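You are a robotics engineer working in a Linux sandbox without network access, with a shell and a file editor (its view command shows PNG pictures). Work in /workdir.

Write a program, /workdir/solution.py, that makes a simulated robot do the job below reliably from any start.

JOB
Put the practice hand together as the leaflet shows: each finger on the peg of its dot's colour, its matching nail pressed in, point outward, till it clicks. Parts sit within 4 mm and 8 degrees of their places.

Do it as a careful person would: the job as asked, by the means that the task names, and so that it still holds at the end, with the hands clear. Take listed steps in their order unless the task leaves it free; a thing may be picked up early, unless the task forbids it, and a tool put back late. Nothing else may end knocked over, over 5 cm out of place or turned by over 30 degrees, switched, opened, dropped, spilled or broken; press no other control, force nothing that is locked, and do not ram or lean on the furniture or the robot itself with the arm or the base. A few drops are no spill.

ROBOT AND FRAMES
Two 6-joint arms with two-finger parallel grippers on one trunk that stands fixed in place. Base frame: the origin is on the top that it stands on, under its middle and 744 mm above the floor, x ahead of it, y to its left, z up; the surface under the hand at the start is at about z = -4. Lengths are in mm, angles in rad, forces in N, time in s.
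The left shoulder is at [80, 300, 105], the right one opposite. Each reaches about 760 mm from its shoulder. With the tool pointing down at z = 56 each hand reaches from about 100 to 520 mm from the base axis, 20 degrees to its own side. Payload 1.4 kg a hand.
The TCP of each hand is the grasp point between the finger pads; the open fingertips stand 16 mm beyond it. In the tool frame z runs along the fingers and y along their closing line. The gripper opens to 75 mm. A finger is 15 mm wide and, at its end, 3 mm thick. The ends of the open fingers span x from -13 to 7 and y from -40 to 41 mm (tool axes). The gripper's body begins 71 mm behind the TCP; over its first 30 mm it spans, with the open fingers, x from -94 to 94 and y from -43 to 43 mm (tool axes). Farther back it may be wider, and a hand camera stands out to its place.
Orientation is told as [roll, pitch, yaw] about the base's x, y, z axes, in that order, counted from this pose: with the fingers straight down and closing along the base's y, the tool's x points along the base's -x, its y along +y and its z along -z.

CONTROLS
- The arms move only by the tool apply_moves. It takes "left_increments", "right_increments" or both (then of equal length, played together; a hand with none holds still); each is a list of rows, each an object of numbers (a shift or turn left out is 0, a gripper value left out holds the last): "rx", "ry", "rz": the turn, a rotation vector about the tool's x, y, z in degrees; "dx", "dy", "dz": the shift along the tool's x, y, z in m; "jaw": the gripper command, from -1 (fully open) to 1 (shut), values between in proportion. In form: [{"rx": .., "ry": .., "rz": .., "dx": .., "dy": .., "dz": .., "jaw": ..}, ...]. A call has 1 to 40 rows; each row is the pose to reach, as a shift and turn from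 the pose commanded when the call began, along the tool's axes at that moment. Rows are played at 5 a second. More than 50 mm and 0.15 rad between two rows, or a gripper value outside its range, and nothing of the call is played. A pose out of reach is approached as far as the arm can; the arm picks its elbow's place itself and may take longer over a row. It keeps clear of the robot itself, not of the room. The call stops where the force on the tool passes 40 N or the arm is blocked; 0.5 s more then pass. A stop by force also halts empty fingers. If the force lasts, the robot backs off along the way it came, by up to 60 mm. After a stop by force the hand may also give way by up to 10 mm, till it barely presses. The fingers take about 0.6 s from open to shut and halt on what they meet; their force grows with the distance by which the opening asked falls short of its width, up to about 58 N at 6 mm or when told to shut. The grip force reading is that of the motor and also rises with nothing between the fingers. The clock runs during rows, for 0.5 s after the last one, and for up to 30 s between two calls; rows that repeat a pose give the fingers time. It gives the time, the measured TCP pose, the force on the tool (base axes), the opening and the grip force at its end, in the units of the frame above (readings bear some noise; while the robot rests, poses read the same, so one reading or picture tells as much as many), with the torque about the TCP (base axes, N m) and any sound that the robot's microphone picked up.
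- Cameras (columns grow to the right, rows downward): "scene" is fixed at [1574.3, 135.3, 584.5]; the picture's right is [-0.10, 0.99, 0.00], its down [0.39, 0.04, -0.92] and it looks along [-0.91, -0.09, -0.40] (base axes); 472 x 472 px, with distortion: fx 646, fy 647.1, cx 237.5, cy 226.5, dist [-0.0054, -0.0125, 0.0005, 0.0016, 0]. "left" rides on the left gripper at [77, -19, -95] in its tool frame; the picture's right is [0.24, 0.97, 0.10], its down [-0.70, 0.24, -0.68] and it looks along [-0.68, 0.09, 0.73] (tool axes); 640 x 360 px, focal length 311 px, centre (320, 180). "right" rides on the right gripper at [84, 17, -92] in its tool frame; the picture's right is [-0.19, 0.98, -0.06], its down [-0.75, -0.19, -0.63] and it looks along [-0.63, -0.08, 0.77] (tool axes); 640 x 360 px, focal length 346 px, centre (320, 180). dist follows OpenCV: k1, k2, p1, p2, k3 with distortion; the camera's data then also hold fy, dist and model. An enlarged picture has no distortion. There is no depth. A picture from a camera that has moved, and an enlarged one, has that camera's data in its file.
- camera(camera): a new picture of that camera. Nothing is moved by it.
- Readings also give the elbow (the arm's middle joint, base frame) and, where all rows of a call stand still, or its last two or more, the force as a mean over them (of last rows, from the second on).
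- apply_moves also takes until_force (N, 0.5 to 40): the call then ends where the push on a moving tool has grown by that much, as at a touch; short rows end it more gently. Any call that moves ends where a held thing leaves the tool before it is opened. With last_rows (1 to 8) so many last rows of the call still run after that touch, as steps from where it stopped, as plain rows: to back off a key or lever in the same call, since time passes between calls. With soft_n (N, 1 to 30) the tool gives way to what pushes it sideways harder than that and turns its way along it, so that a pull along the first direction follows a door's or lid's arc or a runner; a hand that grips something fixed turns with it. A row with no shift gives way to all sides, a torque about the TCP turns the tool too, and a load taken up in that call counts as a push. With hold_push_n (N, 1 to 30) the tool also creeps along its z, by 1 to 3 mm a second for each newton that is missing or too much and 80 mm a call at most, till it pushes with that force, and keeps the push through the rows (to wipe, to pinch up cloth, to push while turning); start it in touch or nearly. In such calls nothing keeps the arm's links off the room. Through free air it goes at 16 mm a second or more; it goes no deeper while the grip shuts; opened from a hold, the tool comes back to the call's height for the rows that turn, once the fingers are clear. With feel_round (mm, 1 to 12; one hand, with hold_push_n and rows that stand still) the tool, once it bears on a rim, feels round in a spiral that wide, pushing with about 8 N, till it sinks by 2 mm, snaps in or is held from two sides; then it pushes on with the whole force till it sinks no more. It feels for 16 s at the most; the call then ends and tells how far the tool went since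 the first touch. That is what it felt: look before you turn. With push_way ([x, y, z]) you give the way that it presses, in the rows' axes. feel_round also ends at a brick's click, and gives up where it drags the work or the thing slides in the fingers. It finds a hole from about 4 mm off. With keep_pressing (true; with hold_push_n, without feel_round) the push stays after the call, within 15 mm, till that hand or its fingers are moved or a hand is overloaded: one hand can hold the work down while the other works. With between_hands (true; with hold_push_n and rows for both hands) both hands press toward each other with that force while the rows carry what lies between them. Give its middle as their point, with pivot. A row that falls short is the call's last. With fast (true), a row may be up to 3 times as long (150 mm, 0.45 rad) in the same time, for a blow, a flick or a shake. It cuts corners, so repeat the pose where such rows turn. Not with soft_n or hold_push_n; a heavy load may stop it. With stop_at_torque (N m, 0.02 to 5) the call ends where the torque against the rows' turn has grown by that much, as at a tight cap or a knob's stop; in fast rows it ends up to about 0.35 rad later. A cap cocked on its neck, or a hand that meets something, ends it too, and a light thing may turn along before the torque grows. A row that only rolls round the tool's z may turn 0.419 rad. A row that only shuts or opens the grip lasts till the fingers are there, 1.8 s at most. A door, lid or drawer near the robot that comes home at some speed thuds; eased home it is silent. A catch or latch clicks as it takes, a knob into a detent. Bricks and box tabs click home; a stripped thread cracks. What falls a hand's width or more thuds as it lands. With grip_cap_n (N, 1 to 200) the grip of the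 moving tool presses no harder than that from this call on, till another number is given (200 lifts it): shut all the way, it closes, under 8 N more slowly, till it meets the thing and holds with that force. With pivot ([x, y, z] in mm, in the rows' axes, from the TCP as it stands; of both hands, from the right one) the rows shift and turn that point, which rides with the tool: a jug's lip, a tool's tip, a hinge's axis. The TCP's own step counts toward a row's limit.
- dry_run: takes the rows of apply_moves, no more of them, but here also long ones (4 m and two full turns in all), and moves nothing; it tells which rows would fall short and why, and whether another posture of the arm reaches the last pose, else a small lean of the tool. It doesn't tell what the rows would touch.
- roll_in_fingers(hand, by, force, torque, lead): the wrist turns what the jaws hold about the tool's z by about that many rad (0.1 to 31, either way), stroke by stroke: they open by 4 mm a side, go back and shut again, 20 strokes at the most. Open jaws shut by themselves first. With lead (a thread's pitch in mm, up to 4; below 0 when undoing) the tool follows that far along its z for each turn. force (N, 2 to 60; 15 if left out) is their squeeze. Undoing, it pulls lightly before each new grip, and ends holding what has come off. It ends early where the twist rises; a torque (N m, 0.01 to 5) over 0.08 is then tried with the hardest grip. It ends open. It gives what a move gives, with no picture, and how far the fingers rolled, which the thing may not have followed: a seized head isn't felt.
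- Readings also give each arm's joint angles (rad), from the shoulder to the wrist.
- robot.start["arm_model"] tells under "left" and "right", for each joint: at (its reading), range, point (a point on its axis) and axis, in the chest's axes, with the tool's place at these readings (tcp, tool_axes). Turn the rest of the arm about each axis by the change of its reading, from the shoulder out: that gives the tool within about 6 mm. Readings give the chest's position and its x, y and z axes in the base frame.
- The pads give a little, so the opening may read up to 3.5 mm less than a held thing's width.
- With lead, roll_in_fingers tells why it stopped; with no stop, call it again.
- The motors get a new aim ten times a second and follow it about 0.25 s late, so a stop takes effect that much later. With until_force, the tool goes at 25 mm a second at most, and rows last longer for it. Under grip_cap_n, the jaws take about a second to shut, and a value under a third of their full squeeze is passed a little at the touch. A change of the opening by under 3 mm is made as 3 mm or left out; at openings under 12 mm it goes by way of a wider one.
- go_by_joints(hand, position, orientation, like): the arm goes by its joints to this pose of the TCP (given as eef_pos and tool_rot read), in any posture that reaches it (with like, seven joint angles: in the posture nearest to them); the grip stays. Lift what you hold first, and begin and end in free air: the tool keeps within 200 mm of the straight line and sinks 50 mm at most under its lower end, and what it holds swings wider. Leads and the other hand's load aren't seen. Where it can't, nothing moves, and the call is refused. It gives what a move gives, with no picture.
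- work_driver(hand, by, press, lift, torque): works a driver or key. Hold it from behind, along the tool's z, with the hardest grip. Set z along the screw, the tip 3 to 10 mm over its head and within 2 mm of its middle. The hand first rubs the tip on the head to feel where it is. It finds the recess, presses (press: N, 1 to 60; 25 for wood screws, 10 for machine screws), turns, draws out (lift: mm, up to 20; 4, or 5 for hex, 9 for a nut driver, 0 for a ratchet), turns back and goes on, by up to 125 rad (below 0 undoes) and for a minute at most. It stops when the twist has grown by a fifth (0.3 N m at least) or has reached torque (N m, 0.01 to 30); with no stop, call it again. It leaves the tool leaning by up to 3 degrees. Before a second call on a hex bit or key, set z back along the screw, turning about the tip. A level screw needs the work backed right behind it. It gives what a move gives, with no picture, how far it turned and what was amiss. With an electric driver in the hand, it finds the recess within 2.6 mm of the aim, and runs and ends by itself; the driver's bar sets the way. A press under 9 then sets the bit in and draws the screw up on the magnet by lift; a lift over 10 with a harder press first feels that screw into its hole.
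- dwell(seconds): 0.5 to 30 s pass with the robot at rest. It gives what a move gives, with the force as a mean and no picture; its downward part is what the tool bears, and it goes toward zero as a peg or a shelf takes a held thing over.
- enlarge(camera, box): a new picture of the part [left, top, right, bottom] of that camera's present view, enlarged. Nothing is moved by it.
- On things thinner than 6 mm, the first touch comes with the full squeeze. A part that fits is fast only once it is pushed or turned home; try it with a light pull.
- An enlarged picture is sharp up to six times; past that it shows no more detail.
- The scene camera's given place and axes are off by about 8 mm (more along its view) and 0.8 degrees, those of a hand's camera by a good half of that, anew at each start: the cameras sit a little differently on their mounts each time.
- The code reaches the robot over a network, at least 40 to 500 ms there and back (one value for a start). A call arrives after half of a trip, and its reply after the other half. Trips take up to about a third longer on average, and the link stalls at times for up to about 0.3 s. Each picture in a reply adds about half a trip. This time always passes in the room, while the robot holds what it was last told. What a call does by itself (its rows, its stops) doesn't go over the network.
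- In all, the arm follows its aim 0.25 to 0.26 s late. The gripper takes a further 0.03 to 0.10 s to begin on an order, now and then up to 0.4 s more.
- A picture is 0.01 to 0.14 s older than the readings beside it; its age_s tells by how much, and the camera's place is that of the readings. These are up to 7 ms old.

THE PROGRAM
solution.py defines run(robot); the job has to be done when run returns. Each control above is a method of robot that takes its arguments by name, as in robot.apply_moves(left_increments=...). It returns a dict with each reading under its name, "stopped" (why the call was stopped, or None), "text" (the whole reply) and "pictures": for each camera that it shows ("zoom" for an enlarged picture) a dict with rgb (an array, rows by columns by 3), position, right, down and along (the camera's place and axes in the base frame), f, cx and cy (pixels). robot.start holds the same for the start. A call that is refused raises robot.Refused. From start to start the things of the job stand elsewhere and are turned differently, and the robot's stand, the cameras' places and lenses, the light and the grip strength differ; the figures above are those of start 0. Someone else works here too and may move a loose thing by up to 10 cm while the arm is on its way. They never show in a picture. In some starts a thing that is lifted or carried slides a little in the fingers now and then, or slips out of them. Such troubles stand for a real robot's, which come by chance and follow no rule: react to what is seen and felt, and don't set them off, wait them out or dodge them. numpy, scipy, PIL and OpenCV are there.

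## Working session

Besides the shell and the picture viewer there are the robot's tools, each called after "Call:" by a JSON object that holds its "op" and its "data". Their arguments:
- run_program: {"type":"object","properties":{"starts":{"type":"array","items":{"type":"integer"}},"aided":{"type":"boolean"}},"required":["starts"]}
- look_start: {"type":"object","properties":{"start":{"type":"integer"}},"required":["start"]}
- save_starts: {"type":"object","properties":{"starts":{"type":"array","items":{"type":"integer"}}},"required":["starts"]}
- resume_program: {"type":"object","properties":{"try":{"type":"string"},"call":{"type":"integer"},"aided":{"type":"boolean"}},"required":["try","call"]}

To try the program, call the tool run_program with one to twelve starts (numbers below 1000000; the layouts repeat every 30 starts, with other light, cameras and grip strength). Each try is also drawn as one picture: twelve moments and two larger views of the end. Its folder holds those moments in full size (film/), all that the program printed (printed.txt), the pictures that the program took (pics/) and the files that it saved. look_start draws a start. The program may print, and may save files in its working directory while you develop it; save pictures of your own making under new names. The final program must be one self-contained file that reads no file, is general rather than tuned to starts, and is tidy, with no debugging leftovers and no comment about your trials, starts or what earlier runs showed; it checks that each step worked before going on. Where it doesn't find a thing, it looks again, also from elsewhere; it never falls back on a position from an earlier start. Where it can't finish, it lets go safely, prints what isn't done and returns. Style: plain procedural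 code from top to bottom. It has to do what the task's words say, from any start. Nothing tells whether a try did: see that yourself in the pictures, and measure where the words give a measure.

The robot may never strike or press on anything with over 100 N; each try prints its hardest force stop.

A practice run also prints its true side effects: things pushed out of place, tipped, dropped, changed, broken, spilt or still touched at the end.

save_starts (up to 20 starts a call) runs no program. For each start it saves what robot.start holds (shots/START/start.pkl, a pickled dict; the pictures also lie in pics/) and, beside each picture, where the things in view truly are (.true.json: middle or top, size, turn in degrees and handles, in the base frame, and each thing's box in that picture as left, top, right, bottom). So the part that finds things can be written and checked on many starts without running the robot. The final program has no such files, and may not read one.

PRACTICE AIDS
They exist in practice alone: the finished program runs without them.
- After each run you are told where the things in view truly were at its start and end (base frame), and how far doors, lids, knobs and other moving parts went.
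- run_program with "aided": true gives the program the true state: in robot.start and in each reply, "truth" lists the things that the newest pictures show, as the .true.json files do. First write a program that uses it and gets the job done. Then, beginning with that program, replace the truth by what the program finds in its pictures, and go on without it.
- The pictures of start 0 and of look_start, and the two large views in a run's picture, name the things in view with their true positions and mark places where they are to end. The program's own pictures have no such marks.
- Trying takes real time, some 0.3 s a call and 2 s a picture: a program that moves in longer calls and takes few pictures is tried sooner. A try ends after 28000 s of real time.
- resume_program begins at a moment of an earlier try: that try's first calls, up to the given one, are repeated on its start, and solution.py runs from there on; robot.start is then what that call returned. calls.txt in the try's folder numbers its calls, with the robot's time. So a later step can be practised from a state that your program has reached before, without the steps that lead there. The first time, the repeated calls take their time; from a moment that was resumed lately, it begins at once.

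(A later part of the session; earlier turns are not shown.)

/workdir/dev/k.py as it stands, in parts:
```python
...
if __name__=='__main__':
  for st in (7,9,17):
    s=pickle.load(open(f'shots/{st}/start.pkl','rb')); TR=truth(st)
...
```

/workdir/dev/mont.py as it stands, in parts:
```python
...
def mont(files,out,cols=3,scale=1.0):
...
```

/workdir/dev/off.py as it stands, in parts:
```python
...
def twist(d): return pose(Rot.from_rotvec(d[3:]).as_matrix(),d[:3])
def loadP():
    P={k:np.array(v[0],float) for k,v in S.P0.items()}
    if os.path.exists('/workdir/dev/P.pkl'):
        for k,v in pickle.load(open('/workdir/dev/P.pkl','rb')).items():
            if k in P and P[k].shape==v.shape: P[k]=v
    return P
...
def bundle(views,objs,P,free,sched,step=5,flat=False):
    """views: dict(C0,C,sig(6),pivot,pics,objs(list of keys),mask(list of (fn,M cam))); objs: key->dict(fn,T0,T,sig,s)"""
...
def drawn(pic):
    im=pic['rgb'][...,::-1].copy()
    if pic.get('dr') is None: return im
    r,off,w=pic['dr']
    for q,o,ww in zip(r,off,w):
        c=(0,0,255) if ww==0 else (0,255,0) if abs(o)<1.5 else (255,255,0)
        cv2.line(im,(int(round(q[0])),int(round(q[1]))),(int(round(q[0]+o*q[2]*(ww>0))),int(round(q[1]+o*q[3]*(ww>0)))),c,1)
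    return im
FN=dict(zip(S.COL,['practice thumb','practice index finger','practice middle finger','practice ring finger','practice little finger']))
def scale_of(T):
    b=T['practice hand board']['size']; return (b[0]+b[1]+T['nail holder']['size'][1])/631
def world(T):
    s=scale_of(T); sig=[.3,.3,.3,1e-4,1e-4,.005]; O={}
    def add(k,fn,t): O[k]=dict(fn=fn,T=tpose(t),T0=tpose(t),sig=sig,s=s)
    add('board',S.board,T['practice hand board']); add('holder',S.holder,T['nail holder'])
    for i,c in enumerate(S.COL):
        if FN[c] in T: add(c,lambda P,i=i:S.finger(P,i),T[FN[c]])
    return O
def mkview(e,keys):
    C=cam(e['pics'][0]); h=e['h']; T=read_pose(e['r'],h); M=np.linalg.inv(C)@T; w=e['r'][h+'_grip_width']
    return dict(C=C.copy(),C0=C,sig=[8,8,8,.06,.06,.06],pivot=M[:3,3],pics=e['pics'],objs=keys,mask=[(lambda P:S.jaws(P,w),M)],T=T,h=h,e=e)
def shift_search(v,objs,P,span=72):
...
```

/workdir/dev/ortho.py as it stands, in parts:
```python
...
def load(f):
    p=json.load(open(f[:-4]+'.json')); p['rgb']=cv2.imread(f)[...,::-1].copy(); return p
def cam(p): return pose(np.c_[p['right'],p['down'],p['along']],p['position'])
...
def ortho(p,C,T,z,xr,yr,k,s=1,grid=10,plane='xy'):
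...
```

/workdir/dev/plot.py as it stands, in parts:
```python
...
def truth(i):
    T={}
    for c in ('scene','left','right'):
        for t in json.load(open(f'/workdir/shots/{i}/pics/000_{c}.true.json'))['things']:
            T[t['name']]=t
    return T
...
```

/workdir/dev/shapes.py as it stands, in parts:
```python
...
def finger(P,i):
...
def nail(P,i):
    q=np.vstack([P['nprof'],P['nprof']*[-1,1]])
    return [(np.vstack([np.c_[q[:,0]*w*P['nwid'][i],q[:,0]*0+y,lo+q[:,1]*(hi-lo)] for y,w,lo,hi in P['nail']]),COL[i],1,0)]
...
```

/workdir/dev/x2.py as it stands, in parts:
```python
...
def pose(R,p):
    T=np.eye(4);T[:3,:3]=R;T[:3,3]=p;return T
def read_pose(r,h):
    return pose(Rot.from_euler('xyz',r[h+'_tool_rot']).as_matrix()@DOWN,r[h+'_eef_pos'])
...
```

View /workdir/pics/m.png

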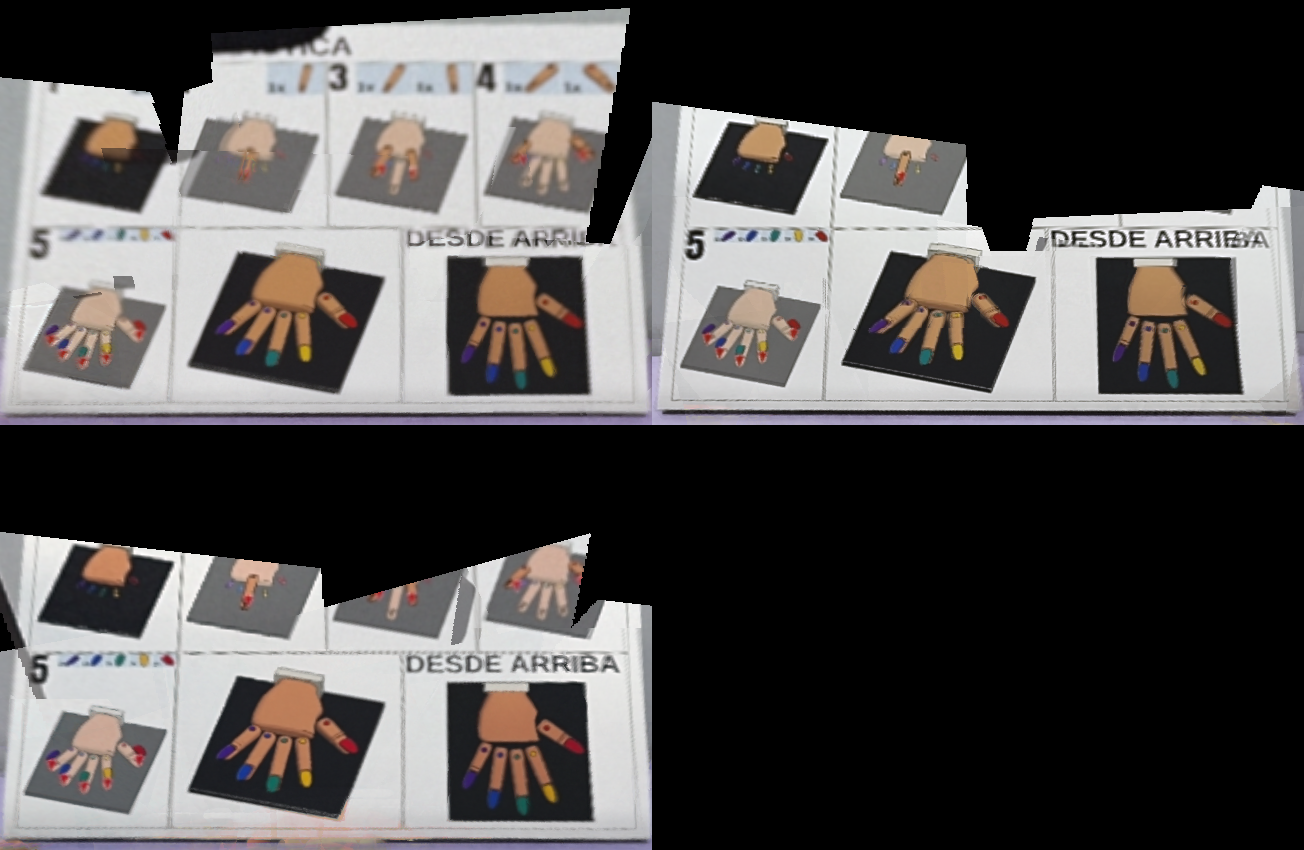

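```bash
cd /workdir && sed -i 's/for l in (18,20,22,25) for y in (-96,-92,-88)/for l in (28,30,32,35) for y in (-100,-98,-96)/; s/for st in (7,9,17)/for st in (7,17)/; s/(7,17):/(7,17):/' dev/t.py && python3 dev/t.py; cat > dev/t.py <<'E'
from off import *
for i in range(30):
    T=truth(i); T2=truth(i+30) if i<10 else {}; T={**T2,**T}
    f=lambda n:'%4d %4d %4d'%(*T[n]['centre'][:2],T[n]['yaw']) if n in T else '   ?    ?    ?'
    print('%2d'%i,'|'.join(f(n) for n in ['practice hand board','nail holder','leaflet']+list(FN.values())))
E
python3 dev/t.py
```

```text
(np.float32(5.7027254), 30, -98)
(np.float32(10.058671), 30, -100)
 0  409   93   30| 151  -21  173| 444 -374  175| 602  -81  118| 396 -149   17| 763  -98  114| 588 -211  -71| 715 -202   18
 1  323   25  -92| 292 -222 -130| 584  -81  -88| 188  319   69| 315  185   72| 372  407   89| 360  289   36| 180  185 -107
 2  376   13  -94| 404 -190 -103| 648   17  -91| 443  220 -177| 136  211  -87| 293  371  -59| 303  215  166| 468  412  157
 3  375 -111  -13| 162  -86 -168| 424 -371  173| 552 -222  123| 518  117   27| 510    3   73| 587 -119   57| 677 -226 -176
 4  311  -25  -88| 344 -252  -92| 639    7  -90| 120  206  124| 452  256  160| 202  315  -95| 344  143   37| 479  166   30
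 5  382 -114 -106| 374 -310 -121| 623 -174  -96| 170  -80   39| 328  141  -97| 502  126  -78| 230   15   23| 349  206   17
 6  387    2  -97| 263 -209  -87| 636  -15  -96| 441  357    9| 328  248  148| 445  187   65| 368  343  160| 255  247  138
 7  311   23   85| 350 -209 -117| 619   14  -97| 255  230 -135| 476  243   61| 316  364  128| 357  240   19| 455  154   65
 8  382  -48  -86| 436 -302 -101| 654  -74  -86| 217 -213  -16| 255  186  -94| 530  -32   10| 382  313 -149| 350  181    2
 9  315  -22   -5| 323 -257  -71| 584  -56  -92|  68   86  168| 344  202  157|  97  -10  -27| 247  265 -150| 427  303  -43
10  409  -70  138| 572 -254  -71| 587   97  -44| 117   38   17| 251 -229 -106| 290   78  171| 230  179 -176| 352  122   43
11  418   28  -96| 389 -211  -66| 661  -27  -95| 176    0  -81| 316  212   79| 502  229   79| 282  328   56| 562  397  130
12  254 -229 -176| 244 -477  -94|   ?    ?    ?| 293  -66   92| 237  105   52| 459   43   80| 413 -149 -179| 308    4 -113
13  397 -102  -97| 401 -315  -77| 636  -52  -89| 420   98 -105| 424  221   94| 140   12   39| 330  131 -118| 206  -59   83
14  317   25  -92| 320 -219  -82| 576   64  -79| 378  174  102| 287  287  -38| 273  179   79|  85   53   28| 376  340 -140
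15  311   -1 -110| 348 -202  -75| 651   44  -91| 123  172   34| 453  150  168| 365  389   49| 514   87  174| 421  278   90
16  248 -138  100| 318 -356 -101| 638 -188  -85| 468 -120  -97| 334  140   65| 423   44  -67| 194   87  -44| 414  209   92
17  338   -8  -87| 262 -221  -95| 613   24  -87| 192  369  -56| 276  274 -105| 263  173  -86| 456  205   55| 436  305 -150
18  397   48  -91| 351 -200 -130| 640   80  -84| 399  270  161| 209    0   -1| 310  263   94| 459  200  -61|   ?    ?    ?
19  344   45   90| 253 -182 -107| 581    6  -95| 129  199  -65| 404  236   20| 337  235    3| 276  211 -170| 454  376 -129
20  323  -10  -85| 320 -201  -95| 574   37  -84| 297  204  120| 399  178  -96| 154   -1  175| 348  309   -6| 158  146  178
21  349  -12    9| 419 -215  -86| 666   37  -84| 256  213   50| 266  296  -32| 468  246  -88| 522  354  138| 376  197    5
22  372  -37  -80| 381 -227  -90| 637   -9  -88| 228  247   96| 465  200   97| 162  -20   12| 372  167   76| 326  250  -19
23  264  108  -95| 330 -107  -74| 556   91  -88|   3  111 -177| 190  360 -170| 258  278  -21| 196  500   68|  87   59   -2
24  400  -57  -67| 444 -287 -101| 671  -70  -90| 432  224   36| 142  -98    1| 350  186   78| 347  250  111| 144   73   58
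25  382   -6  -87| 300 -193  -73| 610  -21  -89| 116  -67   88| 325  198   81| 386  145  140| 195   17   21| 307  369  -71
26  379  101  -97| 361 -134 -121| 635  153  -90| 330  319  173| 358  389   96| 152  107   10| 422  339 -104| 444  275   96
27  384 -129  180| 204   27  171| 362 -384  174| 402   69   -4| 602  -96  152| 684  -50   52| 649 -197 -100| 536  180   28
28  257   69  141| 162 -123 -137| 492 -115 -131| 573  268  176| 491  124  -63| 392  342  -86| 416  184  125| 136  203 -141
29  387    5  -25| 366 -196 -104| 634  -48  -89| 198  289  -89| 423  355   68| 469  184  162| 296  162  -26| 386  233   28
```

View /workdir/pics/m.png

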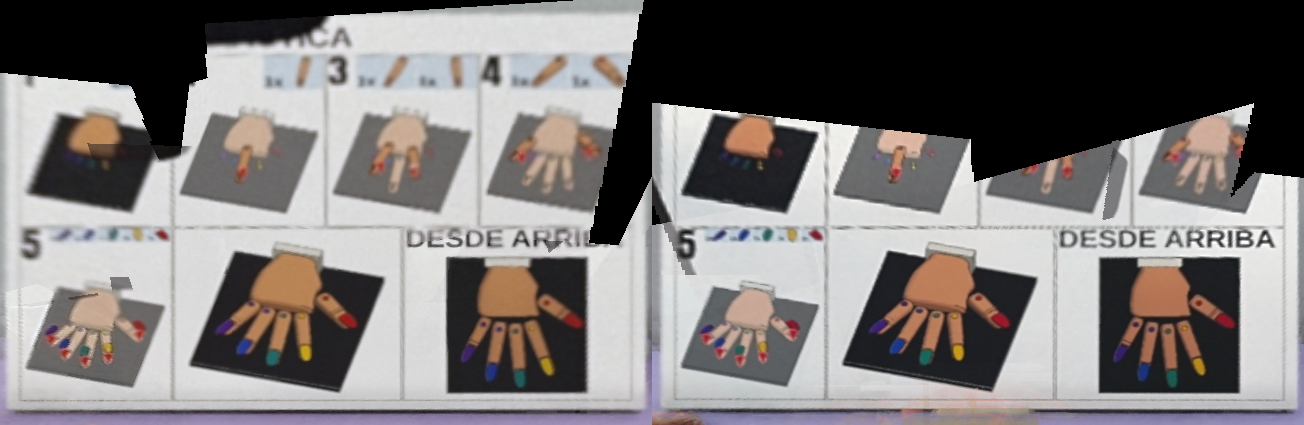

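```bash
cd /workdir
cat > dev/t.py <<'E'
from off import *
import io,contextlib
P=loadP(); s=scale_of(truth(4))
L=pickle.load(open('runs/006_start4/log.pkl','rb'))
ims=[]
for k,name,fn,other in ((9,'blue',lambda P:S.finger(P,3),'left'),(11,'red',lambda P:S.nail(P,0),'right')):
    e=L[k]; To=read_pose(e['r'],other); best=None
    if name=='blue': G=pose(np.array([[0,1,0],[1,0,0],[0,0,-1]]),[0,0,20])
    else: G=pose(np.array([[0,-1,0],[-1,0,0],[0,0,-1]]),[2,0,20])
    rng=np.random.default_rng(0); p=e['pics'][0]
    for it in range(60):
        T=To@G@twist(rng.normal(size=6)*[8,8,8,.05,.05,.05]); O={name:dict(fn=fn,T=T.copy(),T0=T,sig=[20]*3+[.2]*3,s=s)}
        v=mkview(e,[name]); v['sig']=[.01]*3+[1e-4]*3; v['pics']=e['pics'][:1]
        with contextlib.redirect_stdout(io.StringIO()):
            bundle([v],O,P,[],[20,14,10,6,4,3],3); v['pics']=e['pics']; bundle([v],O,P,[],[3,2,2,1,1,1],flat=True)
        q=(abs(v['res'])<.1).sum()
        if best is None or q>best[0]: best=(q,O[name]['T'],[drawn(p) for p in e['pics'][1:]])
    print(best[0],np.linalg.inv(To)@best[1]); ims+=best[2][:1]
    if name=='blue': ims.append(ortho(e['pics'][1],cam(p),best[1]@pose(np.eye(3),[0,44.25*s,0]),0,(-15,15),(-30,0),12,s,5))
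    else: ims.append(ortho(e['pics'][1],cam(p),best[1],0,(-15,15),(-10,20),12,s,5))
mont(ims,'pics/m.png',2,1)
E
python3 dev/t.py
```

```text
233 [[ 0.11  0.99  0.05 -3.72]
 [ 0.99 -0.11  0.03 -0.69]
 [ 0.04  0.04 -1.   16.17]
 [ 0.    0.    0.    1.  ]]
113 [[-0.06 -1.    0.07 -6.24]
 [-1.    0.06  0.02 -3.74]
 [-0.03 -0.07 -1.   16.77]
 [ 0.    0.    0.    1.  ]]
```

View /workdir/pics/m.png

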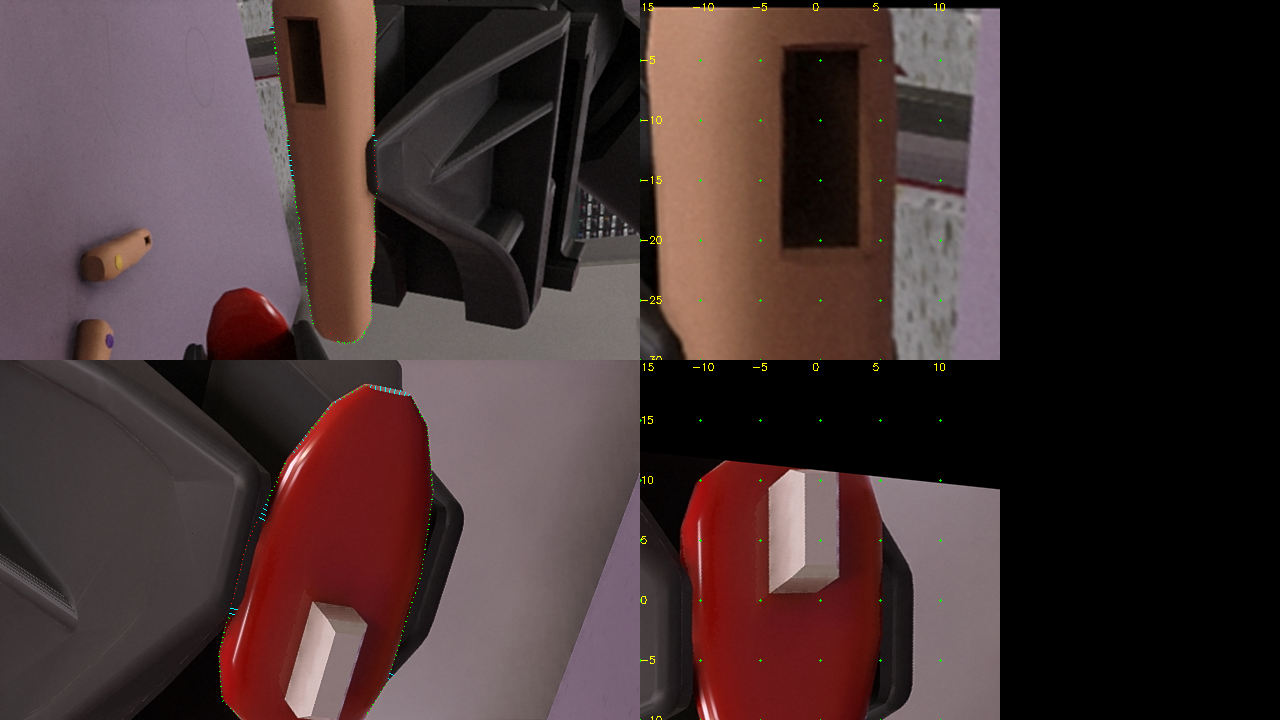

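```bash
cd /workdir && cat > dev/t.py <<'E'
from off import *
P=loadP()
L=pickle.load(open('runs/009_start4/log.pkl','rb')); print([(e['tag'],e['h'],len(e['pics'])) for e in L])
ims=[]
for e in L:
    O=world(truth(4)); s=O['board']['s']; O={k:O[k] for k in('board','yellow')}; O['board']['sig']=[.01]*3+[1e-4]*3
    G=O['board']['T']@pose(Rot.from_euler('z',19,degrees=True).as_matrix(),np.r_[P['pegs'][1][:2],P['plate'][2]]*s)
    T=G@pose(np.eye(3),[0,-(41.75-11.5)*s,0])
    O['yellow'].update(T=T.copy(),T0=T,sig=[3,3,3,.03,.03,.03])
    v=mkview(e,['board','yellow']); v['pics']=e['pics'][:1]
    import io,contextlib
    try:
      with contextlib.redirect_stdout(io.StringIO()):
        shift_search(v,O,P); bundle([v],O,P,[],[15,10,8,5,3]); v['pics']=e['pics']; bundle([v],O,P,[],[3,2,1,1])
    except Exception as x: continue
    D=np.linalg.inv(T)@O['yellow']['T']; print(e['tag'],len(v['res']),np.median(abs(v['res'])).round(3),D@[0,30.25*s,0,1]-[0,30.25*s,0,1],np.degrees(Rot.from_matrix(D[:3,:3]).as_rotvec()))
for k in ('palm','cuff','pegs'): print(P[k].round(1).tolist())
E
python3 dev/t.py
```

```text
[('', 'left', 2), ('', 'left', 2), ('', 'left', 1), ('', 'right', 2), ('', 'right', 2), ('', 'right', 2)]
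 552 0.071 [ 0.98 -2.7   2.02  0.  ] [0.06 0.16 0.17]
 541 0.049 [-0.23  1.72  0.68  0.  ] [-0.07 -0.65  0.35]
 318 0.088 [0.24 1.48 0.66 0.  ] [-0.    0.06 -0.17]
 311 0.074 [ 0.42 -0.7   1.78  0.  ] [0.38 0.03 1.18]
 316 0.085 [0.28 0.32 1.32 0.  ] [ 0.14 -0.15  1.22]
 389 0.092 [-0.33 -1.34  2.01  0.  ] [ 0.01 -0.31  2.17]
[[-44.5, 14.6, 14.8], [-55.2, 21.2, 18.5], [-56.2, 48.8, 18.6], [-40.4, 101.4, 16.8], [8.1, 99.8, 15.2], [28.6, 67.3, 21.6], [26.4, 14.7, 15.2], [-48.3, 14.6, 25.5], [-55.9, 21.7, 27.6], [-56.4, 38.0, 31.1], [-54.8, 61.4, 33.4], [-47.5, 78.6, 37.2], [-40.1, 101.4, 36.0], [11.3, 102.6, 36.4], [19.9, 84.9, 35.0], [26.5, 67.5, 37.3], [28.1, 40.1, 31.9], [26.8, 20.0, 30.4], [30.3, 14.7, 26.1], [-12.8, 14.7, 30.8], [-44.5, 18.6, 33.7], [17.5, 17.4, 32.8], [-11.7, 22.9, 36.7], [-48.3, 49.1, 39.4], [14.6, 50.2, 39.9], [-12.0, 60.0, 44.3], [-31.8, 102.2, 46.2], [1.2, 99.5, 47.9]]
[-14.1, 106.2, 32.2, 7.1, 52.1, 5.7]
[[44.3, 36.7, 52.0], [22.4, -6.7, 19.0], [-2.1, -11.9, 5.0], [-26.7, -8.9, -9.0], [-50.3, -0.6, -25.0]]
```

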